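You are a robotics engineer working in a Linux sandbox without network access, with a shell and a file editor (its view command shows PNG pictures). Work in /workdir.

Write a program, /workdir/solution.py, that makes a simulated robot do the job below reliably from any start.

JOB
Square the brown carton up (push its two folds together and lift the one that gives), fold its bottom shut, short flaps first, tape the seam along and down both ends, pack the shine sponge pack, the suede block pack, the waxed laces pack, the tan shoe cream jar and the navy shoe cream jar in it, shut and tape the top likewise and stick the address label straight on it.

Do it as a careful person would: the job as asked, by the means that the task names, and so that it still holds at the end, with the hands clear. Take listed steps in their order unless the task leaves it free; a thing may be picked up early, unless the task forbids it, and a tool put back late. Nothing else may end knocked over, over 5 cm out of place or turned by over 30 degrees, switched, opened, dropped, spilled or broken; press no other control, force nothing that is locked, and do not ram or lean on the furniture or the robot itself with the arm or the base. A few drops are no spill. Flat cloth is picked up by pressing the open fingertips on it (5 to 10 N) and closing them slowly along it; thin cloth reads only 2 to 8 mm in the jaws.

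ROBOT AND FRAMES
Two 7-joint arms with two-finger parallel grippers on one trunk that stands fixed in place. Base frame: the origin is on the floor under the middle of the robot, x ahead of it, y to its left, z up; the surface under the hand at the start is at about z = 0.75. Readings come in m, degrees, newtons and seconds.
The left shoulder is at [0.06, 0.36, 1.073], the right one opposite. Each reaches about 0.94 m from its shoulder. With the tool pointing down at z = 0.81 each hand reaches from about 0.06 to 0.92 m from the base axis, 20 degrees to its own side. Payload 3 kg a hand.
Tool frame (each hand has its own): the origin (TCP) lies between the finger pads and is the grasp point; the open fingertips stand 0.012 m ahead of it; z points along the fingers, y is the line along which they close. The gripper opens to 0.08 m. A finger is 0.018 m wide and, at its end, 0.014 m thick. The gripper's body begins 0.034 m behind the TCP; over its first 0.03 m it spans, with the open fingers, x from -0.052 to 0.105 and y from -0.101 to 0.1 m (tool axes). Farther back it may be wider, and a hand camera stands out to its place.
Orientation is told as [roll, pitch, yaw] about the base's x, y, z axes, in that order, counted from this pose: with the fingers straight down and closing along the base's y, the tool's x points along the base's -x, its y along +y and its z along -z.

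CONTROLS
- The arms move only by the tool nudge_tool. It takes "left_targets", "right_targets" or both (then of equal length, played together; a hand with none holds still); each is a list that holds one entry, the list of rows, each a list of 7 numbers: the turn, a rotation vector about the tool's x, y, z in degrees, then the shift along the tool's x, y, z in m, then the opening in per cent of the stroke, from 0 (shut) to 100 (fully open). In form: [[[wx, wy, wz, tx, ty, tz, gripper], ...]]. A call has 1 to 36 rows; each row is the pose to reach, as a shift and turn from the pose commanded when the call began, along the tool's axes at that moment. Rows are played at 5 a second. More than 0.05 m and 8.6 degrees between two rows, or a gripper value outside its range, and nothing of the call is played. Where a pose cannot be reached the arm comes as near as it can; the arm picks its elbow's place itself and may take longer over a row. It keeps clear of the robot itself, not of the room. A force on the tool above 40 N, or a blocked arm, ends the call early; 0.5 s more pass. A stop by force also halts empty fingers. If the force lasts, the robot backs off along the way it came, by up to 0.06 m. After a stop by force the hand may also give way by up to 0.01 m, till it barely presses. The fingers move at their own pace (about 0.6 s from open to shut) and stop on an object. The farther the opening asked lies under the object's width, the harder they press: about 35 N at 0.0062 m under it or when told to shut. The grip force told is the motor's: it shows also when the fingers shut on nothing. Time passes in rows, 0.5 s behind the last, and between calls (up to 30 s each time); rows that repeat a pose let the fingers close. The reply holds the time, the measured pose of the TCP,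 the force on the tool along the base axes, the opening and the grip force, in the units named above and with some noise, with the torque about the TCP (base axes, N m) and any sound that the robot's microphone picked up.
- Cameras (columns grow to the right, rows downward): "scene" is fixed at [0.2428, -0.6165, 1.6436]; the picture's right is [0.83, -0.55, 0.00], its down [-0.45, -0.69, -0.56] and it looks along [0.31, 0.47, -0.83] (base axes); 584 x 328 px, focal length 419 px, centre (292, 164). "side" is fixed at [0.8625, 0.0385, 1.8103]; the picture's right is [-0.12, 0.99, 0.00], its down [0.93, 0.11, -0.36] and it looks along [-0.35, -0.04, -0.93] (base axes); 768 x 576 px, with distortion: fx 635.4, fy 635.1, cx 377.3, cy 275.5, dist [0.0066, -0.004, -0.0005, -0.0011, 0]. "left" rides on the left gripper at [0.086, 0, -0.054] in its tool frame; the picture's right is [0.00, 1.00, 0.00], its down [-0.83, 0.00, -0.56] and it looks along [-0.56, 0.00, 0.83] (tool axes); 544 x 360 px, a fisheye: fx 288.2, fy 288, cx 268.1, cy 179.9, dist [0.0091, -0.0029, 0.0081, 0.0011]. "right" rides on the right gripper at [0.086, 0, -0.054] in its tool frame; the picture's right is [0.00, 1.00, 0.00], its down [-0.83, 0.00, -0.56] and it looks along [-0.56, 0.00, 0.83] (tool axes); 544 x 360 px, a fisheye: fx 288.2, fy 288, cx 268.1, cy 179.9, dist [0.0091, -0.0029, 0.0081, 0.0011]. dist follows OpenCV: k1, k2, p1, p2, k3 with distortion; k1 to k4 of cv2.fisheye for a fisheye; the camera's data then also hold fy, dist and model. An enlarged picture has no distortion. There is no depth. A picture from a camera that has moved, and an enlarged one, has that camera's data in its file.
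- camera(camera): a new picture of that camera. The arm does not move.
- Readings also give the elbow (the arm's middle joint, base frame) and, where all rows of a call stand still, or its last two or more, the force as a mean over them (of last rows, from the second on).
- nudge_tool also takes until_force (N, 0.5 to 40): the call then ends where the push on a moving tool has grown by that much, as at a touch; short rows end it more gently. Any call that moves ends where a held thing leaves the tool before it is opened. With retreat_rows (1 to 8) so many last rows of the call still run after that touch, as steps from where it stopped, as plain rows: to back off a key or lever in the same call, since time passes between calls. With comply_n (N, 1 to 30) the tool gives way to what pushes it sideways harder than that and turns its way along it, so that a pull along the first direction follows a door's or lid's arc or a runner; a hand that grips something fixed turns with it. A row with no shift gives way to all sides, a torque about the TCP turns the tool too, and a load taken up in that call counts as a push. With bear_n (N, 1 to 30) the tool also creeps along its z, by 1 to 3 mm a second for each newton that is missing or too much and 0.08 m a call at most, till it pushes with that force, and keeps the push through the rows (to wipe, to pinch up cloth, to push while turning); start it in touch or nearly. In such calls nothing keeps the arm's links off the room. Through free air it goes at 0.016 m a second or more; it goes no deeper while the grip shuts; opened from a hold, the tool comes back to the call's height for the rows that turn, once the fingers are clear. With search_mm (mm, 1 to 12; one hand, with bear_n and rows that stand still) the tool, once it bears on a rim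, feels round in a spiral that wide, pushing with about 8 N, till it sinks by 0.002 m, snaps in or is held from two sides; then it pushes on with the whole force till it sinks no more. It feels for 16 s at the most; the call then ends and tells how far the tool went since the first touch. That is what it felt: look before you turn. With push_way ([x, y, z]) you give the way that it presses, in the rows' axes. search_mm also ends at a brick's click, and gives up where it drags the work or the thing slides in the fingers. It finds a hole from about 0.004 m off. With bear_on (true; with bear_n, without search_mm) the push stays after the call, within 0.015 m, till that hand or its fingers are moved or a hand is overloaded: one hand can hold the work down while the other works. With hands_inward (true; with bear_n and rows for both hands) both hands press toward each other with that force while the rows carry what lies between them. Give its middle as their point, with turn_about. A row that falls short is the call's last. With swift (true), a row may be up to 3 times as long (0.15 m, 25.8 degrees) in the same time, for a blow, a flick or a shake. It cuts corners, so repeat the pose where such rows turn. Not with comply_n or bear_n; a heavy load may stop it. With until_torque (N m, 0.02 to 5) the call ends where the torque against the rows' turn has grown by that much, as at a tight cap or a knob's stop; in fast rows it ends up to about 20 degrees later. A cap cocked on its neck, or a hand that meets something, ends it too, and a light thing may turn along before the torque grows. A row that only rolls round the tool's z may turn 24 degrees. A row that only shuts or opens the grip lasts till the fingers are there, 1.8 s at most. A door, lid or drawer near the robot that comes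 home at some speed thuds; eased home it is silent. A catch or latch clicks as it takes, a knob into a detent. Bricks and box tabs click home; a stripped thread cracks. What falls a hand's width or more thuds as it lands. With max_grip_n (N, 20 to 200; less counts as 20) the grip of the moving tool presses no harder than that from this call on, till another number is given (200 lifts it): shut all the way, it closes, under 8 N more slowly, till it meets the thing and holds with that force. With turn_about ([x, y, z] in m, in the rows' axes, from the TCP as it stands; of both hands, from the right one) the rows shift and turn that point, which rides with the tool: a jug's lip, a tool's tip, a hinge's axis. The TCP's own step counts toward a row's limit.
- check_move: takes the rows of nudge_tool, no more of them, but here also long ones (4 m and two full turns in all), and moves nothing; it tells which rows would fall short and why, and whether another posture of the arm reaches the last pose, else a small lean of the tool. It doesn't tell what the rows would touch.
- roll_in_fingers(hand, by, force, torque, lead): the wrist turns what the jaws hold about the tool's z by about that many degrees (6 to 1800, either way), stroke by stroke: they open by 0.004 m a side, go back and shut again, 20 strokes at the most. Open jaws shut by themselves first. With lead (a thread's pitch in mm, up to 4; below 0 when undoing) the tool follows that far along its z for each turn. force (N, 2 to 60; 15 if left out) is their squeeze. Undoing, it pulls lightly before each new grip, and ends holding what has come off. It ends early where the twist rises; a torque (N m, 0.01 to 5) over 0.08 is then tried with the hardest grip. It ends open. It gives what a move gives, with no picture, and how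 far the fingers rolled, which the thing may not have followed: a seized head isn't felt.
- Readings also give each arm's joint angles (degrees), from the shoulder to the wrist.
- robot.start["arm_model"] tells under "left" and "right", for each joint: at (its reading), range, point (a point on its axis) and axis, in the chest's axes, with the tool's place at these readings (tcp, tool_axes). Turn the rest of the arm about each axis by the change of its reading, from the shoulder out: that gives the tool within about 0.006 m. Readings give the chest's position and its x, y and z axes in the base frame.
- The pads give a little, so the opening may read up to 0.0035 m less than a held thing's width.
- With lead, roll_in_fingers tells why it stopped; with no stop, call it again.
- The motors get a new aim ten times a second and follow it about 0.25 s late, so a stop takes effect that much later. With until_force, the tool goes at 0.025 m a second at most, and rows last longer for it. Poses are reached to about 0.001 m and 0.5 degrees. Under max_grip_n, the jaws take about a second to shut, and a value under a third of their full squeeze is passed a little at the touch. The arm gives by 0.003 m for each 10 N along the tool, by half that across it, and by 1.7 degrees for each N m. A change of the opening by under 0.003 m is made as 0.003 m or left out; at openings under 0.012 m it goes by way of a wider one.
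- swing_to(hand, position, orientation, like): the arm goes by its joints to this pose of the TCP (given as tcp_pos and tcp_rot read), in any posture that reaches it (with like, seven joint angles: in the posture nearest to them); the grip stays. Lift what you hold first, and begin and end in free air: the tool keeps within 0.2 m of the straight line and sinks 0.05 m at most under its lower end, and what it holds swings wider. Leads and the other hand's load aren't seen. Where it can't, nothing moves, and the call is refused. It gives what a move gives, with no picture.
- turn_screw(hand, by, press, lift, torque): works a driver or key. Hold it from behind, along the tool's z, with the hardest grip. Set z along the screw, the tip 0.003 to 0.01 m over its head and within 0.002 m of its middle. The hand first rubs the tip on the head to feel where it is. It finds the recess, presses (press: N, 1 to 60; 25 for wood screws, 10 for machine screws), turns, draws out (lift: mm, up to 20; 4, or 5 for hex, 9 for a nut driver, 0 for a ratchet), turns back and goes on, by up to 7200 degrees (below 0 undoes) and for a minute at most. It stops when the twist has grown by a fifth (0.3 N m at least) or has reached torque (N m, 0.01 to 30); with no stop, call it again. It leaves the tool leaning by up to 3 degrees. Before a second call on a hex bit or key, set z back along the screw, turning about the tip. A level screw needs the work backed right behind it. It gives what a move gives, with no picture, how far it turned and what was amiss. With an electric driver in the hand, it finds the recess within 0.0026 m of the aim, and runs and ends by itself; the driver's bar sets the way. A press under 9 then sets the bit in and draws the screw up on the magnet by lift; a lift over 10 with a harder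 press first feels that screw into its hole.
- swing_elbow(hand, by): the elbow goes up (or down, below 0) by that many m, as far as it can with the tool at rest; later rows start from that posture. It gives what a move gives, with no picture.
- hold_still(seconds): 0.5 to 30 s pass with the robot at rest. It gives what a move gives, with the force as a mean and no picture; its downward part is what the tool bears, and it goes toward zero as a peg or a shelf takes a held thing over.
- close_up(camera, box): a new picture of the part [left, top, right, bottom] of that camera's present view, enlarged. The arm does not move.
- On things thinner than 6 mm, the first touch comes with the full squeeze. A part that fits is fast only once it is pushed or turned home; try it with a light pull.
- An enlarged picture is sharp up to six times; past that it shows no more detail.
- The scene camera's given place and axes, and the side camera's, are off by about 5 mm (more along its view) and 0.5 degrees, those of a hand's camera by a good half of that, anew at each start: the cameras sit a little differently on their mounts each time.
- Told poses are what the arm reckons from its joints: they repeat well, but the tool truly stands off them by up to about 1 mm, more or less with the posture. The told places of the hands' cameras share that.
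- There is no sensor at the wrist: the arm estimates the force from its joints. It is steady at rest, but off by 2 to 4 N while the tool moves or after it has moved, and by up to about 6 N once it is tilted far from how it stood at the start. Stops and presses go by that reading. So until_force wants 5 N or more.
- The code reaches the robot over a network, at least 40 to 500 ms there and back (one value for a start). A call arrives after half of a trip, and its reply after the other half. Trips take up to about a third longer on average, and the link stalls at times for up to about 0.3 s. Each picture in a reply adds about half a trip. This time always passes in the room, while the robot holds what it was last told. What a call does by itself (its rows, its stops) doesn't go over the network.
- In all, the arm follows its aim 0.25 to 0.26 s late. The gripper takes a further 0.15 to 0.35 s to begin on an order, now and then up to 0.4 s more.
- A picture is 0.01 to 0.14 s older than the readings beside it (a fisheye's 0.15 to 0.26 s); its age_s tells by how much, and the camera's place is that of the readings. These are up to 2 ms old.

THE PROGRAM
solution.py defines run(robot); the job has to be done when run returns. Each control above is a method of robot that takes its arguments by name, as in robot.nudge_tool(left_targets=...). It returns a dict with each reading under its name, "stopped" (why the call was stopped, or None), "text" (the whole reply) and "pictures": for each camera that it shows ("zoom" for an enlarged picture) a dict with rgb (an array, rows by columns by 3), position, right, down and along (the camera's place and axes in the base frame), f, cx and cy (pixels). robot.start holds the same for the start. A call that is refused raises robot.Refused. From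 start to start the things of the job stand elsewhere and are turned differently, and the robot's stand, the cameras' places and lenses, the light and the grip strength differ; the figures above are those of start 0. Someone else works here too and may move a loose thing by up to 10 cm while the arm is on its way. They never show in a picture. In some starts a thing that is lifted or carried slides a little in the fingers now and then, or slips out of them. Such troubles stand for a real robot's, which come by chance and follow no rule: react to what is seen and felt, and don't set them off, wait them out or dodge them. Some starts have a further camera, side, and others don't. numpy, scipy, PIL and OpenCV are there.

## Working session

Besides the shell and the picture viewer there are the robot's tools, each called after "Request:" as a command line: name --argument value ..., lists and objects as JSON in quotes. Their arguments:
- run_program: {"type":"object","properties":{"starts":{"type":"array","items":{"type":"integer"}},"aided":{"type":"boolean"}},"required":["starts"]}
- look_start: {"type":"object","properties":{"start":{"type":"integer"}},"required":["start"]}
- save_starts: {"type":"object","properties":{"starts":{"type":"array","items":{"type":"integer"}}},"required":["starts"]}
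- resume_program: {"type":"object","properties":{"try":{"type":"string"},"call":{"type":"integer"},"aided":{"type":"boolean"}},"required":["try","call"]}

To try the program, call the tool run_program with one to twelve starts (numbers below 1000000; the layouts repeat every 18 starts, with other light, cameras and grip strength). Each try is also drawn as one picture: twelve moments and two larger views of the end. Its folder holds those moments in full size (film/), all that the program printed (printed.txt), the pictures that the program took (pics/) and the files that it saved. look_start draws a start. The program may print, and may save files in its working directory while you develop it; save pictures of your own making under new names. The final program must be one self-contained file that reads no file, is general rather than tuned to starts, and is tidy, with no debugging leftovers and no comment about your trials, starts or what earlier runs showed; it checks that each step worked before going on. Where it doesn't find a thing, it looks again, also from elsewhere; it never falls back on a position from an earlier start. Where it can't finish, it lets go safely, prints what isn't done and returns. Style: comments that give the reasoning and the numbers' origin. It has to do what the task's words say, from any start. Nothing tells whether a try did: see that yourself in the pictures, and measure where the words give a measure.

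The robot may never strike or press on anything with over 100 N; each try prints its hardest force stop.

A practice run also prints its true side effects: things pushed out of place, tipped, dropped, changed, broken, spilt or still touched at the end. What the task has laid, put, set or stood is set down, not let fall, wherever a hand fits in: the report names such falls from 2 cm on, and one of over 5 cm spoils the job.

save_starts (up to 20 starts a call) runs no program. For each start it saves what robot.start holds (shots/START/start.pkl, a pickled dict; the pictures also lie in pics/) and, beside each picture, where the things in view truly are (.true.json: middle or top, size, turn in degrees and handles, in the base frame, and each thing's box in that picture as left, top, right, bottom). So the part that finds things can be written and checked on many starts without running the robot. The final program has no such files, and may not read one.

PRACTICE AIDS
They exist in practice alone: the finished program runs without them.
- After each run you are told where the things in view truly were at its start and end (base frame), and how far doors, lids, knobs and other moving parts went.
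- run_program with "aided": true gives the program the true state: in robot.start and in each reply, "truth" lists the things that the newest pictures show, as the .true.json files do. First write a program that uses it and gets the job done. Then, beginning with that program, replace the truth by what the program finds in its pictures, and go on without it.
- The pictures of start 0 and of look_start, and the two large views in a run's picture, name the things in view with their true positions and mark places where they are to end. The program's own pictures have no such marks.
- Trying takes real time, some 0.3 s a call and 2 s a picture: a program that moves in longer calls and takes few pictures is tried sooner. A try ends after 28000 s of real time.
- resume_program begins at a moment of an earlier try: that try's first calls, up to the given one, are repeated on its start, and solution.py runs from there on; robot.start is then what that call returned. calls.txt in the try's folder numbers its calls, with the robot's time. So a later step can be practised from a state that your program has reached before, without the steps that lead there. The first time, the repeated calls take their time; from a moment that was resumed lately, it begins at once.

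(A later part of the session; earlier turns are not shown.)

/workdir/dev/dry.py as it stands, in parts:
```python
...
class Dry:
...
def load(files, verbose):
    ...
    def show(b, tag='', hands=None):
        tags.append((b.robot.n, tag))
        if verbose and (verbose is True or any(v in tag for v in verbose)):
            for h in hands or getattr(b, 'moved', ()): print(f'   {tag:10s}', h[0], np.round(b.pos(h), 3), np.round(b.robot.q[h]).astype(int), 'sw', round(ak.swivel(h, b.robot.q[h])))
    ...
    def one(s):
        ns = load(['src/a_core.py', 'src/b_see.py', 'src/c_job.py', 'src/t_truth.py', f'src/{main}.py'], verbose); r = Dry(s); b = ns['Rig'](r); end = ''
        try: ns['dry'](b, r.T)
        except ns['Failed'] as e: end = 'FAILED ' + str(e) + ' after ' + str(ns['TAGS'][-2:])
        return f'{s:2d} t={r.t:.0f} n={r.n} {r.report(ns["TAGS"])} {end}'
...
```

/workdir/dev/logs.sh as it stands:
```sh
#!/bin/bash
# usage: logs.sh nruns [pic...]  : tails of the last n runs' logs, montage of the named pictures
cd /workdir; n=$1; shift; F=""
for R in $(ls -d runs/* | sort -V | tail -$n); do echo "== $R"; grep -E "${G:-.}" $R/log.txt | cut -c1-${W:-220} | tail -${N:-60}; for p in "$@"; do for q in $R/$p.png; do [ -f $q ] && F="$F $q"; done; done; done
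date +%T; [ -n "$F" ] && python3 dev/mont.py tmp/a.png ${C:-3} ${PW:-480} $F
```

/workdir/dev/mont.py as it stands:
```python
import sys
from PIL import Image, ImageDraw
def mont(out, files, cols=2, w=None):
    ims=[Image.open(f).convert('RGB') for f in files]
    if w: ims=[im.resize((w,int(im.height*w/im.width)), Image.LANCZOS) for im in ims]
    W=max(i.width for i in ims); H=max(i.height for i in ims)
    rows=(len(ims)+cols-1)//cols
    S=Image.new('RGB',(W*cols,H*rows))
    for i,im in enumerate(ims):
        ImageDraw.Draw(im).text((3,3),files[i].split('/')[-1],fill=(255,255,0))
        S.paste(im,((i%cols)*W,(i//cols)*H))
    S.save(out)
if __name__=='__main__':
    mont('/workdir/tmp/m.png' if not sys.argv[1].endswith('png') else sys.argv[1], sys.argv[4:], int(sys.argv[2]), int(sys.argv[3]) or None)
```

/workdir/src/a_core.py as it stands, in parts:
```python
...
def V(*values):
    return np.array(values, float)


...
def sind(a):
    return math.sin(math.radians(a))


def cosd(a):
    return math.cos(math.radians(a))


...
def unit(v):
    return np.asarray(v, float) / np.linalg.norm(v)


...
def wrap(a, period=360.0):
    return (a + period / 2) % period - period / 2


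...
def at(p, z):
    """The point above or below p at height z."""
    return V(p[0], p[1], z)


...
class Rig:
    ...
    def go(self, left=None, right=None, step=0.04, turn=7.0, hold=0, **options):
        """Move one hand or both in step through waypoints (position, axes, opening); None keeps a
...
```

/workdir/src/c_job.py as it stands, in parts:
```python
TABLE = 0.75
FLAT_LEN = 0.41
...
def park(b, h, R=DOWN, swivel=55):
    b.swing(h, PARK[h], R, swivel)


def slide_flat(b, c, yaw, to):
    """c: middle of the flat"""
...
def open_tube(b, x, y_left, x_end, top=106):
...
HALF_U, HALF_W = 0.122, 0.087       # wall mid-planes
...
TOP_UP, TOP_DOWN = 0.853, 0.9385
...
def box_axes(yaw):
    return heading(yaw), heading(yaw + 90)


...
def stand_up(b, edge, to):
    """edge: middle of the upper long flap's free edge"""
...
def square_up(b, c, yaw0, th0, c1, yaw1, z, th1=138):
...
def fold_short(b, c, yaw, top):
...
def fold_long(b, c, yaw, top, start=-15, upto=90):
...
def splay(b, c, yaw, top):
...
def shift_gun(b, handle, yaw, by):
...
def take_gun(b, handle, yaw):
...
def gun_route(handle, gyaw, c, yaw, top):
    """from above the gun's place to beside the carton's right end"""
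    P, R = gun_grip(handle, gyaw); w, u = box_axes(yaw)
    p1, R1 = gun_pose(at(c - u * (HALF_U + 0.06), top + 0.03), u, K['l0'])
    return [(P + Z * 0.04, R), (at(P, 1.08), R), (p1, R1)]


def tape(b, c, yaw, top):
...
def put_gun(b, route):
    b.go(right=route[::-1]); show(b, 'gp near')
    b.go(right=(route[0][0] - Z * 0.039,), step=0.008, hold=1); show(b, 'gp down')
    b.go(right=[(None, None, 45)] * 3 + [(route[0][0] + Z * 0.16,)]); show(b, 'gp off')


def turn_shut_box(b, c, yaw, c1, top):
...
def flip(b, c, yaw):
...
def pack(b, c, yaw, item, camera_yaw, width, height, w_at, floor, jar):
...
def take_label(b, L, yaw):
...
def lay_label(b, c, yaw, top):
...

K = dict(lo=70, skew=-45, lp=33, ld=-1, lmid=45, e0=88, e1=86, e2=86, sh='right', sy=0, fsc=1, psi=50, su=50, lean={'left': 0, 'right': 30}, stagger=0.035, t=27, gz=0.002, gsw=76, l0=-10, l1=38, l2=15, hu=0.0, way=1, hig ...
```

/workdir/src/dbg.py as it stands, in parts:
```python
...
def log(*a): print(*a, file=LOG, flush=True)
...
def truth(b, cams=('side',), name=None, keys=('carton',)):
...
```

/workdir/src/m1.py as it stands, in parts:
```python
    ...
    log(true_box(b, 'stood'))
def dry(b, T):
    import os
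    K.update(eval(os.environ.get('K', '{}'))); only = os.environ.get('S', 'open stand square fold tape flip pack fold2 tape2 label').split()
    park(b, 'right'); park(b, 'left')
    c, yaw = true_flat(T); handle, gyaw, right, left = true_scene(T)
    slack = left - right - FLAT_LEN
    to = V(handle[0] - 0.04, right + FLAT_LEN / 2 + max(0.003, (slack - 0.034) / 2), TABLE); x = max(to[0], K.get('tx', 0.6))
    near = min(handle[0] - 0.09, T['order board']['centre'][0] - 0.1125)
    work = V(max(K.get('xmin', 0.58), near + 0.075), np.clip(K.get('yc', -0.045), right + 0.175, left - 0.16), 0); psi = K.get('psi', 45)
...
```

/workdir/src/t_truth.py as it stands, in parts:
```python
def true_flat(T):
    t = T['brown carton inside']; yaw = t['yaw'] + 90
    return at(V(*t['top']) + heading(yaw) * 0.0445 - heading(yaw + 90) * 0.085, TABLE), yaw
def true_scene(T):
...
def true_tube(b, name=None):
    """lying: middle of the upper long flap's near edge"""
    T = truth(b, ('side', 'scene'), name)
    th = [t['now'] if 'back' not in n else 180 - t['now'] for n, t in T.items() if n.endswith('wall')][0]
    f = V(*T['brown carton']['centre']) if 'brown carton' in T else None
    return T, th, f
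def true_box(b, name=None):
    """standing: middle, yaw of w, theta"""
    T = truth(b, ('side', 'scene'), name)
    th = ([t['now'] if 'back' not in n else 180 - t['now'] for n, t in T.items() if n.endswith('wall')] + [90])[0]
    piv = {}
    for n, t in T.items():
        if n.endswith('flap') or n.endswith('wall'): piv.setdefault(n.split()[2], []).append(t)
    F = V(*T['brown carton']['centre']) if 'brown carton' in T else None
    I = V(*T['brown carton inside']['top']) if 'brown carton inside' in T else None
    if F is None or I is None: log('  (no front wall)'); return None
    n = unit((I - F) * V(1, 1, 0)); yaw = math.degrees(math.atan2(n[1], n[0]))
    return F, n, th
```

```bash
cd /workdir; python3 - <<'E'
import json
T=json.load(open('shots/5/pics/000_side.true.json'))
for t in T['things']: print(json.dumps(t)[:420])
E
ls runs | tail -5; ls runs/043*; tail -30 runs/043*/log.txt | cut -c1-250
```

```text
{"name": "brown carton", "centre": [0.538, 0.111, 0.752], "size": [0.24, 0.101, 0.004], "yaw": -91.0, "tilt": 0, "foot_top_z": [0.75, 0.753]}
{"name": "shine sponge pack", "centre": [0.554, 0.326, 0.777], "size": [0.1, 0.048, 0.036], "yaw": -96.0, "tilt": 0, "foot_top_z": [0.759, 0.795], "box": [487, 325, 557, 376]}
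{"name": "brown carton inside", "top": [0.494, 0.112, 0.838], "size": [0.228, 0.158], "yaw": -91.0}
{"name": "suede block pack", "centre": [0.555, 0.431, 0.772], "size": [0.07, 0.04, 0.026], "yaw": 0.0, "tilt": 0, "foot_top_z": [0.759, 0.785], "box": [568, 341, 601, 391]}
{"name": "waxed laces pack", "centre": [0.447, 0.289, 0.77], "size": [0.09, 0.03, 0.022], "yaw": -3.0, "tilt": 0, "foot_top_z": [0.759, 0.781], "box": [493, 259, 524, 315]}
{"name": "tan shoe cream jar", "centre": [0.436, 0.448, 0.779], "size": [0.049, 0.049, 0.04], "yaw": -93.0, "tilt": 0, "foot_top_z": [0.759, 0.799], "box": [587, 282, 623, 316]}
{"name": "navy shoe cream jar", "centre": [0.431, 0.368, 0.779], "size": [0.049, 0.049, 0.04], "yaw": -93.0, "tilt": 0, "foot_top_z": [0.759, 0.799], "box": [541, 270, 575, 303]}
{"name": "address label", "centre": [0.506, -0.399, 0.834], "size": [0.076, 0.114, 0.0], "yaw": -88.0, "tilt": 0, "foot_top_z": [0.833, 0.835], "box": [67, 185, 134, 254]}
{"name": "brown carton back top flap", "centre": [0.628, -0.061, 0.762], "handles": [[0.663, -0.062, 0.762]], "moves": "turns", "axis": [0.02, 1.0, 0.0], "pivot": [0.585, -0.06, 0.762], "now": 0.0, "shut_open": [90.0, 0.0], "box": [208, 303, 357, 386]}
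{"name": "brown carton back wall", "centre": [0.534, -0.059, 0.762], "moves": "turns", "axis": [-1.0, 0.02, 0.0], "pivot": [0.532, -0.179, 0.76], "now": 178.0, "shut_open": [90.0, 0.0], "box": [222, 278, 375, 338]}
{"name": "order board", "centre": [0.499, 0.369, 0.754], "size": [0.23, 0.225, 0.009], "yaw": -93.0, "tilt": 0, "foot_top_z": [0.75, 0.759], "box": [468, 253, 626, 411]}
{"name": "brown carton front top flap", "centre": [0.632, 0.109, 0.752], "handles": [[0.667, 0.108, 0.752]], "moves": "turns", "axis": [-0.02, -1.0, 0.0], "pivot": [0.589, 0.11, 0.752], "now": 0.0, "shut_open": [90.0, 0.0], "box": [306, 338, 445, 413]}
{"name": "brown carton left top flap", "centre": [0.629, 0.144, 0.759], "handles": [[0.664, 0.143, 0.759]], "moves": "turns", "axis": [0.02, 1.0, -0.03], "pivot": [0.586, 0.145, 0.759], "now": 0.0, "shut_open": [90.0, 0.0], "box": [348, 334, 456, 410]}
{"name": "red tape gun", "centre": [0.576, -0.24, 0.788], "size": [0.307, 0.125, 0.058], "yaw": 2.0, "tilt": 0, "foot_top_z": [0.759, 0.817], "handles": [[0.483, -0.26, 0.788]], "box": [116, 261, 221, 372]}
{"name": "brown carton back bottom flap", "centre": [0.441, -0.057, 0.762], "handles": [[0.405, -0.095, 0.762]], "moves": "turns", "axis": [-0.02, -1.0, 0.0], "pivot": [0.484, -0.058, 0.762], "now": 0.0, "shut_open": [90.0, 0.0], "box": [296, 216, 385, 281]}
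{"name": "brown carton left wall", "centre": [0.539, 0.146, 0.759], "moves": "turns", "axis": [-1.0, 0.02, 0.0], "pivot": [0.537, 0.061, 0.76], "now": 2.0, "shut_open": [90.0, 0.0], "box": [360, 283, 470, 360]}
040_start5
041_start14
041_start5
042_start5
043_start5
abort.png
abort_scene.png
calls.txt
film
film.png
log.txt
open.png
open_scene.png
pics
printed.txt
solution.py
to [0.44212564 0.02334234 0.75      ] is [0.4425 0.023  0.75  ] 0.0
[17] down t=33.5 
    l [0.443,0.243,0.764] [0,0,-90] F [0,0,2] T [0.1,-0.0,-0.1] w 0.0476 q [-64,57,66,145,-88,50,-18] sw 52
    r [0.442,-0.197,0.772] [0,0,90] F [1,-1,1] T [0.1,0.0,0.1] w 0.0481 q [-56,53,65,143,-83,47,-14] sw 48
[18] near t=35.0 
    r [0.443,-0.185,0.772] [0,0,90] F [0,-4,0] T [0.4,-0.1,-0.0] w 0.0481 q [-54,54,65,142,-83,48,-12] sw 49
[19] squeeze t=37.5 
    l [0.443,0.248,0.764] [0,1,-90] F [0,13,4] T [0.2,-0.1,-0.3] w 0.0476 q [-65,56,66,145,-88,50,-18] sw 52
    r [0.444,-0.179,0.771] [0,1,90] F [-1,-22,3] T [0.1,-0.1,0.2] w 0.0481 q [-52,54,65,142,-83,48,-11] sw 49
[20] first t=44.8 
    l [0.442,0.245,0.764] [0,-3,-90] F [0,2,-1] T [0.1,-0.1,-0.2] w 0.0476 q [-67,58,65,146,-89,48,-19] sw 54
    r [0.442,-0.128,0.895] [0,0,90] F [2,-5,-1] T [0.3,0.1,0.2] w 0.0481 q [-59,49,88,142,-63,58,-16] sw 49
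[22] truth: left wall=49
[23] let go t=51.2 
    l [0.442,0.243,0.764] [0,0,-90] F [0,0,0] T [0.0,-0.0,0.0] w 0.0476 q [-65,57,66,145,-88,50,-18] sw 53
    r [0.442,-0.182,0.801] [0,0,90] F [0,-1,2] T [0.1,-0.1,0.0] w 0.0481 q [-57,52,71,144,-78,49,-14] sw 49
[24] lower t=53.1 
    r [0.443,-0.197,0.773] [0,0,90] F [1,0,2] T [0.0,0.0,0.0] w 0.0481 q [-56,53,65,143,-83,47,-14] sw 49
[25] truth: left wall=10
[27] top t=68.7 
    l [0.601,0.138,0.769] [0,-20,-90] F [0,-1,-1] T [0.1,-0.1,-0.1] w 0.0476 q [-49,78,66,115,-76,46,-34] sw 69
    r [0.601,-0.137,0.908] [0,0,90] F [0,-5,2] T [0.2,0.0,0.0] w 0.0481 q [-44,55,76,115,-61,65,-30] sw 53
[29] truth: left wall=103
[30] back t=81.3 
    l [0.6,0.133,0.764] [0,0,-90] F [1,0,0] T [0.1,0.1,0.0] w 0.0476 q [-38,69,64,111,-78,60,-24] sw 59
    r [0.6,-0.253,0.863] [0,0,90] F [1,0,0] T [-0.0,-0.0,-0.0] w 0.0481 q [-58,56,73,122,-66,60,-38] sw 52
[34] truth: C@[0.594,-0.003,0.752] y-89.0 t0; inside@[0.549,-0.003,0.838] y-89.0 tNone; back wall=130; back top=0; back bot=0; right top=-0; right wall=50
work [ 0.59       -0.02465766  0.        ]
ABORT Refused('it found no way there; nothing moved')
[37] truth: C@[0.594,-0.002,0.752] y-89.0 t0; inside@[0.549,-0.002,0.838] y-89.0 tNone; back wall=130; right wall=50; back top=0; back bot=0; right top=-0
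```

View /workdir/start0/pics/000_scene.png

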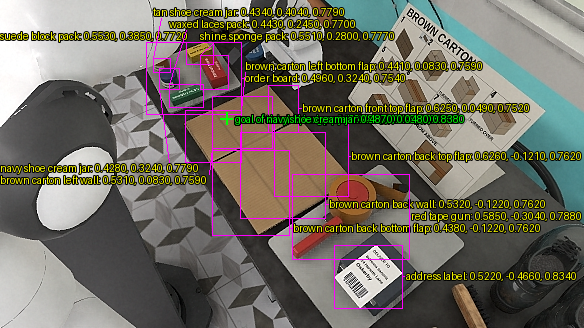

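View /workdir/start0/pics/000_side.png

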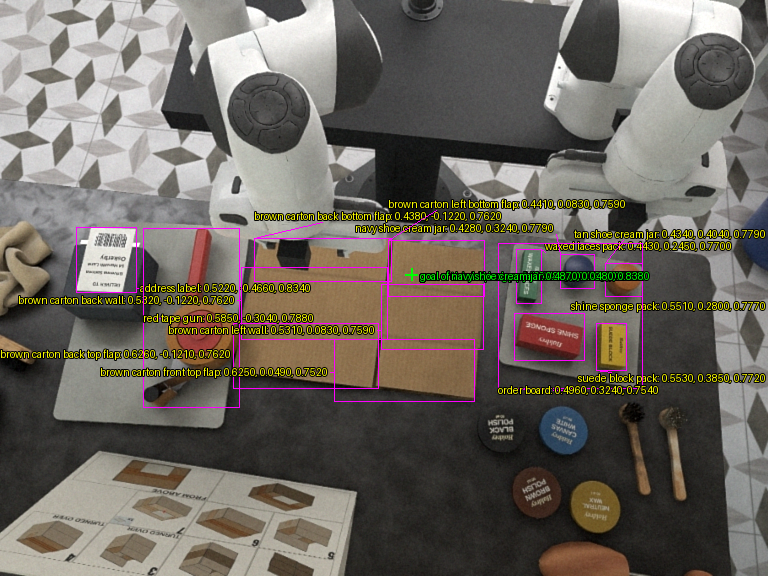

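```bash
cd /workdir; python3 - <<'E'
import re
s=open('src/c_job.py').read()
s=s.replace("K = dict(lo=70, skew=-45,","K = dict(lo=50, skew=-50,").replace("psw=45","psw=50")
open('src/c_job.py','w').write(s)
s=open('src/t_truth.py').read()
i=s.index('def true_box')
s=s[:i]+'''def true_box(b, name=None):
    """standing: middle, yaw of w, theta"""
    T = truth(b, ('side', 'scene'), name)
    th = ([t['now'] if 'back' not in n else 180 - t['now'] for n, t in T.items() if n.endswith('wall')] + [90])[0]
    F = V(*T['brown carton']['centre']); I = V(*T['brown carton inside']['top'])
    n = unit((I - F) * V(1, 1, 0)); yaw = T['brown carton']['yaw'] + 90
    yaw = wrap(yaw - 25, 180) + 25; w, u = box_axes(yaw); s = np.sign(n @ w)
    c = at(F + s * HALF_W * (w * sind(th) - u * cosd(th)), 0); log('   box', c.round(4), yaw, th, 'Fz', F[2])
    return c, yaw, th, T
def true_gun(b):
    T = truth(b, ('side', 'scene'), keys=('gun',)); t = T['red tape gun']
    return V(*t['handles'][0]), t['yaw']
'''
open('src/t_truth.py','w').write(s)
s=open('src/m1.py').read()
i=s.index('def dry(b, T)')
main='''STAGES = 'open stand square fold shift tape flip pack fold2 tape2 label'.split()
def main(b):
    todo = STAGES[STAGES.index(FROM):STAGES.index(UPTO) + 1]
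    def parks(): park(b, 'left'); park(b, 'right'); show(b, 'park')
    def stage(n):
        if n in todo: log(f'=== {n} begins after call {b.robot.n}')
        return n in todo
    if FROM == 'open': park(b, 'right')
    T = {t['name']: t for t in b.robot.start.get('truth') or []}; T.update(truth(b, ('side', 'scene', 'left', 'right'), keys=()))
    handle, gyaw, right, left = true_scene(T)
    near = min(handle[0] - 0.09, T['order board']['centre'][0] - 0.1125)
    work = V(max(0.58, near + 0.075), np.clip(-0.045, right + 0.175, left - 0.16), 0); psi = K['psi']
    mid = V(work[0], (left + right) / 2, 0); log('work', work, 'mid', mid, 'handle', handle)
    if stage('open'):
        c, yaw = true_flat(T); slack = left - right - FLAT_LEN
        to = V(handle[0] - 0.04, right + FLAT_LEN / 2 + max(0.003, (slack - 0.034) / 2), TABLE)
        slide_flat(b, c, yaw, to)
        c, yaw = true_flat(truth(b, ('side', 'left'))); log('to', to, 'is', c, yaw); x = max(c[0], 0.6)
        open_tube(b, c[0], c[1] + FLAT_LEN / 2, x); park(b, 'left')
    if stage('stand'):
        T2, th, F = true_tube(b, 'open')
        edge = F + V(-0.1355, -0.17 * cosd(th) + 0.055, 0.17 * sind(th) + 0.004)
        stand_up(b, edge, work + V(0.065, 0, 0)); parks()
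    if stage('square'):
        c, yaw, th, _ = true_box(b, 'stood')
        square_up(b, c, yaw, th, work, psi, TABLE + 0.245)
    if stage('fold'):
        c, yaw, th, _ = true_box(b, 'squared'); fold_short(b, c, yaw, TOP_DOWN)
        c, yaw, th, _ = true_box(b, 'short'); fold_long(b, c, yaw, TOP_DOWN); parks()
    def taping(top, name):
        c, yaw, th, _ = true_box(b, name + '0'); h2, gy = true_gun(b)
        take_gun(b, h2, gy); route = gun_route(h2, gy, c, yaw, top); b.go(right=route); show(b, 'route')
        tape(b, c, yaw, top); put_gun(b, route); parks(); true_gun(b); true_box(b, name + '1')
    if stage('shift'): shift_gun(b, *true_gun(b), 0.028); parks()
    if stage('tape'): taping(TOP_DOWN, 'tape')
    if stage('flip'):
        c, yaw, th, _ = true_box(b); turn_shut_box(b, c, yaw, mid, TOP_DOWN)
        c, yaw, th, _ = true_box(b, 'turned'); flip(b, c, yaw); parks()
        c, yaw, th, _ = true_box(b, 'flipped'); square_up(b, c, yaw, 90, work, psi, TOP_UP + 0.06, 90)
        c, yaw, th, _ = true_box(b, 'yawed'); splay(b, c, yaw, TOP_UP); parks()
    if stage('pack'):
        for n, cy, wd, ht, wa, fl in (('shine sponge pack', 0, .048, .036, .028, .754), ('suede block pack', 180, .04, .026, .028, .79), ('waxed laces pack', 180, .03, .022, .028, .816), ('tan shoe cream jar', 90, .049, .04, -.045, .766), ('navy shoe cream jar', 90, .049, .04, -.045, .794)):
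            c, yaw, th, T2 = true_box(b); T.update(T2)
            pack(b, c, yaw, V(*T[n]['centre']), cy + (T[n]['yaw'] if 'pack' in n else 0), wd, ht, wa, fl, 'jar' in n)
        parks(); truth(b, ('side', 'scene'), 'packed', keys=('pack', 'jar'))
    if stage('fold2'):
        c, yaw, th, _ = true_box(b); fold_short(b, c, yaw, TOP_UP)
        c, yaw, th, _ = true_box(b, 'short2'); fold_long(b, c, yaw, TOP_UP, -40); parks()
    if stage('tape2'): taping(TOP_UP, 'top')
    if stage('label'):
        c, yaw, th, T2 = true_box(b); T.update(T2)
        take_label(b, V(*T['address label']['centre']), gyaw); lay_label(b, c, yaw, TOP_UP); parks(); truth(b, ('side', 'scene'), 'label', keys=('label', 'carton'))
    log('=== end after call', b.robot.n); truth(b, ('side', 'scene'), 'end')
'''
open('src/m1.py','w').write(main+s[i:])
E
cat > dev/b.sh <<'E'
#!/bin/bash
# usage: b.sh main [from [upto]]
cd /workdir; cat src/a_core.py src/b_see.py src/c_job.py src/dbg.py src/t_truth.py src/$1.py > solution.py 2>/dev/null; echo "FROM, UPTO = '${2:-open}', '${3:-label}'" >> solution.py; python3 -m py_compile solution.py && echo built $@
E
dev/b.sh m1 open tape; cat dev/dry.py | head -60
```

```text
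built m1 open tape
"""Kinematic stand-in for the robot: min-norm local IK, clearances against a box model of the table's things."""
import sys, json, glob, math, pickle, numpy as np
sys.path.insert(0, '/workdir/dev')
import ak
from scipy.spatial.transform import Rotation as Rot
DOWN = np.diag([-1., 1, -1])
def frames(h, q):
    r = np.radians(q) * ak.SG[h]; S = ak.SH[h]; A = np.zeros((7, 3)); P = np.zeros((7, 3))
    R = np.eye(3); A[0] = R[:, 2]; R = R @ ak.Rz(r[0]); A[1] = R[:, 1]; R = R @ ak.Ry(r[1]); A[2] = R[:, 2]; R = R @ ak.Rz(r[2]); P[:3] = S
    E = S + R @ ak.UA; P[3] = E; A[3] = R[:, 1]; R = R @ ak.Ry(r[3]); W = E + R @ ak.FA; P[4] = P[5] = W
    A[4] = R[:, 2]; R = R @ ak.Rz(r[4]); A[5] = R[:, 1]; R5 = R; R = R @ ak.Ry(r[5]); p = W + R @ ak.HA; P[6] = p; A[6] = R[:, 2]
    return p, R @ ak.Rz(r[6]), P, A * ak.SG[h][:, None], R5
def logm(M):
    v = np.array([M[2, 1] - M[1, 2], M[0, 2] - M[2, 0], M[1, 0] - M[0, 1]]) / 2; s = np.linalg.norm(v)
    return v if s < 1e-9 else v / s * math.atan2(s, (np.trace(M) - 1) / 2)
def ik(h, p, R, q, it=25):
    lo, hi = ak.LIM[h][:, 0] + 0.5, ak.LIM[h][:, 1] - 0.5; q = q.copy()
    for _ in range(it):
        pp, RR, P, A, _ = frames(h, q); er = np.r_[p - pp, 0.3 * logm(R @ RR.T)]
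        if np.linalg.norm(er) < 3e-4: break
        J = np.vstack([np.cross(A, pp - P).T, 0.3 * A.T])
        for _ in range(3):
            dq = np.degrees(J.T @ np.linalg.solve(J @ J.T + 2e-4 * np.eye(6), er))
            bad = ((q <= lo + 1e-9) & (dq < 0)) | ((q >= hi - 1e-9) & (dq > 0))
            if not bad.any(): break
            J[:, bad] = 0
        q = np.clip(q + dq * min(1, 12 / (np.abs(dq).max() + 1e-12)), lo, hi)
    return q, np.linalg.norm(er)
def grid(xs, ys, zs): return np.array([(x, y, z) for x in xs for y in ys for z in zs], float)
BODY = np.vstack([grid((-.02, .02), np.linspace(-.1, .1, 9), (-.034,)), grid((-.032, .032), np.linspace(-.1, .1, 7), (-.06, -.1)),
                  grid((.075, .106), (-.02, .02), (-.048, -.078)), grid((-.052,), (-.03, .03), (-.04, -.077)),
                  [(.044 * math.cos(a), .044 * math.sin(a), z) for a in np.arange(0, 6.28, 0.785) for z in (-.11, -.15, -.19)]])
def hand_pts(g): 
    w = g * 0.0004
    return np.vstack([BODY, grid((-.009, .009), (-w - .014, w + .014), (.012,)), grid((-.009, .009), (-w - .02, w + .02), (-.02,))])
def spheres(h, q):
    p, R, P, A, R5 = frames(h, q); S, E, W = P[0], P[3], P[4]; top = p - R[:, 2] * 0.2071
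    return np.array([np.r_[S + (E - S) * k, .07] for k in (0.3, .65, 1)] + [np.r_[E + (W - E) * k, .062] for k in (.25, .5, .75)] + [np.r_[W, .058], np.r_[top, .052], np.r_[top - R[:, 2] * .04, .052]])
def things(s):
    T = {}
    for f in glob.glob(f'/workdir/shots/{s}/pics/*.true.json'):
        for t in json.load(open(f))['things']: T[t['name']] = t
    if 'order board' not in T:
        c = T['shine sponge pack']['centre']; T['order board'] = dict(centre=[c[0] - .057, c[1] + .041, .754], yaw=T['shine sponge pack']['yaw'] + 3)
    return T
def obstacles(T):
    L = T['address label']; a = L['yaw'] + 90; f = np.array([math.cos(math.radians(a)), math.sin(math.radians(a)), 0]); e = np.array([-f[1], f[0], 0])
    H = np.array(L['centre']) - .019 * f + .14 * e; H[2] = 0; up = lambda z: np.array([0, 0, z])
    O = {'feeder': (H + .045 * f - .14 * e + up(.796), (.06, .06, .0385), a), 'gun': (H + .16 * f + .018 * e + up(.788), (.085, .062, .029), a), 'handle': (H + up(.78), (.06, .016, .02), a),
         'leaflet': (np.array([H[0] + .42, H[1] + .17, .84]), (.08, .2, .09), 0), 'table': (np.array([H[0] - .135 + .5, 0, .7]), (.5, 1, .05), 0)}
    for n, t in T.items():
        if 'pack' in n or 'jar' in n: O[n.split()[0]] = (np.array(t['centre']), np.array(t['size']) / 2, t['yaw'])
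    return O
def box_dist(pts, box):
    c, half, yaw = box; d = np.abs((pts - c) @ ak.Rz(math.radians(yaw))) - half
    return np.linalg.norm(np.maximum(d, 0), axis=1) + np.minimum(d.max(1), 0)
class Dry:
    class Refused(Exception): pass
    def __init__(s, layout, verbose=0):
        st = pickle.load(open(f'/workdir/shots/{layout}/start.pkl', 'rb')); s.T = things(layout); s.O = obstacles(s.T); s.verbose = verbose
```

Request:
run_program --starts '[5]' --aided true

```text
start 5: the program ran to its end; ended at 162 s after 63 calls; force stops 0; side effects: none; picture: runs/044_start5/film.png
truly, at the start (base frame, m): brown carton middle [0.538, 0.111, 0.752], turned -91.0 degrees; shine sponge pack middle [0.554, 0.326, 0.777], turned -96.0 degrees; brown carton inside top [0.494, 0.112, 0.838], turned -91.0 degrees; suede block pack middle [0.555, 0.431, 0.772], turned 0.0 degrees; waxed laces pack middle [0.447, 0.289, 0.77], turned -3.0 degrees; tan shoe cream jar middle [0.436, 0.448, 0.779], turned -93.0 degrees; navy shoe cream jar middle [0.431, 0.368, 0.779], turned -93.0 degrees; address label middle [0.506, -0.399, 0.834], turned -88.0 degrees; brown carton back top flap middle [0.628, -0.061, 0.762], turned to 0.0 degrees (shut 90.0, open 0.0); brown carton back wall middle [0.534, -0.059, 0.762], turned to 178.0 degrees (shut 90.0, open 0.0); order board middle [0.499, 0.369, 0.754], turned -93.0 degrees; brown carton front top flap middle [0.632, 0.109, 0.752], turned to 0.0 degrees (shut 90.0, open 0.0); brown carton left top flap middle [0.629, 0.144, 0.759], turned to 0.0 degrees (shut 90.0, open 0.0); red tape gun middle [0.576, -0.24, 0.788], turned 2.0 degrees; brown carton back bottom flap middle [0.441, -0.057, 0.762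], turned to 0.0 degrees (shut 90.0, open 0.0); brown carton left wall middle [0.539, 0.146, 0.759], turned to 2.0 degrees (shut 90.0, open 0.0)
truly, at the end (base frame, m): brown carton middle [0.519, -0.039, 0.886], turned -11.0 degrees; shine sponge pack middle [0.554, 0.327, 0.777], turned -96.0 degrees; brown carton inside top [0.535, 0.046, 0.931], turned -11.0 degrees; suede block pack middle [0.555, 0.432, 0.772], turned 0.0 degrees; waxed laces pack middle [0.447, 0.29, 0.77], turned -3.0 degrees; tan shoe cream jar middle [0.436, 0.449, 0.779], turned -93.0 degrees; navy shoe cream jar middle [0.431, 0.369, 0.779], turned -93.0 degrees; address label middle [0.506, -0.4, 0.834], turned -88.0 degrees; brown carton left bottom flap middle [0.46, 0.047, 0.976], turned to 0.0 degrees (shut 90.0, open 0.0); brown carton right bottom flap middle [0.697, 0.001, 0.976], turned to 1.5 degrees (shut 90.0, open 0.0); brown carton front bottom flap middle [0.519, -0.039, 0.98], turned to 0.0 degrees (shut 90.0, open 0.0); brown carton left wall middle [0.46, 0.047, 0.886], turned to 56.2 degrees (shut 90.0, open 0.0); brown carton back bottom flap middle [0.639, 0.086, 0.98], turned to 0.2 degrees (shut 90.0, open 0.0); brown carton right wall middle [0.698, 0.0, 0.886], turned to 56.2 degrees (shut 90.0, open 0.0); brown carton back wall middle [0.639, 0.086, 0.886], turned to 123.8 degrees (shut 90.0, open 0.0); brown carton left top flap middle [0.459, 0.048, 0.797], turned to -0.7 degrees (shut 90.0, open 0.0)
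truly, parts that move: brown carton back top flap turns from 90 (shut) to 0 (open) degrees: 0 at the start, -7.9 to 0.4 on the way, 0.2 at the end; brown carton back wall turns from 90 (shut) to 0 (open) degrees: 178 at the start, 76.3 to 178 on the way, 123.8 at the end; brown carton front top flap turns from 90 (shut) to 0 (open) degrees: 0 at the start, 0 to 0.8 on the way, 0.7 at the end; brown carton left top flap turns from 90 (shut) to 0 (open) degrees: 0 at the start, -0.7 to 0.3 on the way, -0.7 at the end; brown carton back bottom flap turns from 90 (shut) to 0 (open) degrees: 0 at the start, -6.2 to 6.9 on the way, 0.2 at the end; brown carton left wall turns from 90 (shut) to 0 (open) degrees: 2 at the start, 2 to 103.7 on the way, 56.2 at the end; brown carton left bottom flap turns from 90 (shut) to 0 (open) degrees: 0 at the start, -0.6 to 0.2 on the way, 0 at the end; brown carton front bottom flap turns from 90 (shut) to 0 (open) degrees: 0 at the start, 0 to 0 on the way, 0 at the end
ABORT a pose is out of reach
```

```bash
cd /workdir; N=60 W=200 C=2 dev/logs.sh 1 open stood abort abort_scene
```

```text
== runs/044_start5
[25] lower t=54.0 
    r [0.442,-0.197,0.773] [0,0,90] F [1,-1,2] T [0.2,0.1,0.1] w 0.0481 q [-57,55,66,143,-84,49,-13] sw 51
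[26] truth: left wall=10
[28] top t=69.4 
    l [0.6,0.138,0.769] [0,-20,-90] F [0,-1,0] T [0.3,0.0,-0.1] w 0.0476 q [-49,77,65,116,-75,45,-34] sw 66
    r [0.6,-0.136,0.909] [0,0,90] F [1,-6,1] T [0.4,-0.1,-0.1] w 0.0481 q [-45,56,77,115,-62,66,-30] sw 54
[30] truth: left wall=104
[31] back t=82.0 
    l [0.6,0.133,0.764] [0,0,-90] F [0,-1,0] T [0.1,0.1,0.0] w 0.0476 q [-37,68,63,111,-77,58,-24] sw 57
    r [0.599,-0.253,0.864] [0,0,90] F [1,0,1] T [-0.0,0.2,0.0] w 0.0481 q [-59,57,74,122,-67,61,-37] sw 54
=== stand begins after call 33
[35] truth: C@[0.594,-0.005,0.752] y-90.0 t0; inside@[0.55,-0.005,0.838] y-90.0 tNone; back wall=129; right wall=51; back top=0; back bot=0; right top=-0; right bot=-0
[36] su swung t=91.1 
    r [0.565,-0.058,1.079] [0,0,90] F [1,-1,-1] T [0.3,0.1,-0.1] w 0.0481 q [-41,42,90,106,-43,78,-30] sw 47
[37] su front t=96.0 
    r [0.433,-0.057,0.888] [-90,0,90] F [4,-1,0] T [-0.1,0.1,0.2] w 0.0559 q [-70,-32,133,148,-110,66,89] sw -23
[38] su in t=97.5 
    r [0.485,-0.057,0.888] [-90,0,90] F [3,0,0] T [-0.1,0.1,0.1] w 0.0559 q [-76,-36,132,142,-116,62,91] sw -27
[39] su shut t=99.8 
    r [0.484,-0.057,0.888] [-90,0,90] F [3,-1,0] T [-0.1,0.2,0.2] w 0.0032 q [-76,-36,132,142,-116,62,91] sw -27
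[40] su lift t=102.6 
    r [0.484,-0.057,0.988] [-90,0,90] F [3,-1,-3] T [-0.1,0.2,0.2] w 0.0032 q [-64,-11,116,149,-122,66,74] sw -10
[41] su turned t=109.1 
    r [0.645,-0.009,1.06] [10,0,90] F [-1,-1,-2] T [0.3,-0.2,-0.1] w 0.0032 q [-125,-36,143,74,25,86,-72] sw -22
[42] su down t=112.2 
    r [0.647,-0.007,1.007] [0,0,91] F [8,6,18] T [-0.1,0.1,0.6] w 0.0035 q [-113,-36,135,89,26,67,-75] sw -25
[43] su off t=116.8 
    r [0.645,-0.01,1.116] [0,0,90] F [1,-1,-2] T [0.3,0.1,-0.0] w 0.0322 q [-113,-31,132,79,23,80,-72] sw -25
[45] park t=121.4 
    r [0.55,-0.42,1.129] [0,0,0] F [1,-1,2] T [0.2,0.0,0.1] w 0.0322 q [-100,48,113,120,-44,85,27] sw 54
=== square begins after call 45
[47] truth: C@[0.522,0.021,0.909] y-87.0 t100; inside@[0.615,0.032,0.936] y-87.0 tNone; right bot=-1; right wall=53; left bot=0; right top=0
   box [ 0.5941 -0.0276  0.    ] 3.0 53.0 Fz 0.909
[48] sq over t=125.6 
    l [0.588,0.094,1.115] [0,0,-34] F [0,1,1] T [-0.2,0.3,-0.1] w 0.0476 q [-45,37,89,102,-38,80,18] sw 42
[49] sq over t=128.1 
    r [0.601,-0.15,1.115] [0,0,-34] F [1,-2,0] T [0.4,-0.1,-0.1] w 0.0322 q [-54,38,93,104,-39,80,81] sw 44
[52] sq pinch t=133.3 
    l [0.588,0.094,0.995] [0,0,-34] F [1,-1,1] T [0.1,0.1,-0.1] w 0.0032 q [-41,42,79,112,-45,67,22] sw 42
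    r [0.601,-0.15,0.995] [0,0,-34] F [0,-1,0] T [0.4,-0.1,0.1] w 0.0 q [-50,43,82,114,-47,67,86] sw 44
[53] sq bent t=138.4 
    l [0.58,0.113,0.998] [0,0,48] F [-1,-1,0] T [0.1,-0.1,-0.1] w 0.0032 q [-40,25,71,117,-28,58,93] sw 25
    r [0.58,-0.132,0.997] [0,0,48] F [1,-1,-1] T [0.2,0.0,0.0] w 0.0 q [-51,56,90,115,-58,76,13] sw 59
[55] truth: C@[0.615,-0.014,0.888] y-17.0 t90; inside@[0.641,0.069,0.933] y-17.0 tNone; left bot=-1; left wall=65; front bot=0; back bot=0; back wall=115; left top=-1; right bot=1; front top=1
[56] sq back t=148.1 
    l [0.58,0.113,0.998] [0,0,0] F [-1,0,-1] T [0.1,-0.0,-0.1] w 0.003 q [-45,34,78,116,-38,63,52] sw 35
    r [0.58,-0.132,0.997] [0,0,0] F [1,1,0] T [0.0,0.2,-0.0] w 0.0 q [-51,48,87,116,-52,71,58] sw 50
[57] sq yawed t=152.2 
    l [0.487,0.069,0.995] [0,0,50] F [0,0,1] T [0.1,0.2,-0.0] w 0.0032 q [-54,16,90,130,-21,52,99] sw 17
    r [0.674,-0.088,0.995] [0,0,50] F [1,-1,0] T [0.1,0.1,0.0] w 0.0 q [-31,59,79,91,-59,81,4] sw 60
[58] sq off t=155.2 
    l [0.487,0.069,1.096] [0,0,50] F [0,-1,0] T [0.1,0.1,-0.1] w 0.0403 q [-69,22,110,122,-22,68,101] sw 23
    r [0.674,-0.089,1.095] [0,0,50] F [1,-1,-1] T [0.2,-0.1,0.0] w 0.04 q [-29,54,85,82,-54,90,2] sw 60
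=== fold begins after call 58
[60] truth: C@[0.519,-0.039,0.886] y-11.0 t90; inside@[0.535,0.046,0.931] y-11.0 tNone; left bot=0; right bot=2; front bot=0; back bot=0; left wall=56; right wall=56; back wall=124; left top=-1
   box [0.5803 0.0227 0.    ] 79.0 56.2 Fz 0.886
[61] fs over t=160.8 
    l [0.388,0.06,1.084] [0,0,-101] F [1,-2,-1] T [0.3,0.2,-0.1] w 0.0403 q [-64,45,118,134,-40,76,-27] sw 46
ABORT Blocked('a pose is out of reach')
[63] truth: C@[0.519,-0.039,0.886] y-11.0 t90; inside@[0.535,0.046,0.931] y-11.0 tNone; left bot=0; right bot=2; front bot=0; left wall=56; back bot=0; right wall=56; back wall=124; left top=-1
09:59:46
```

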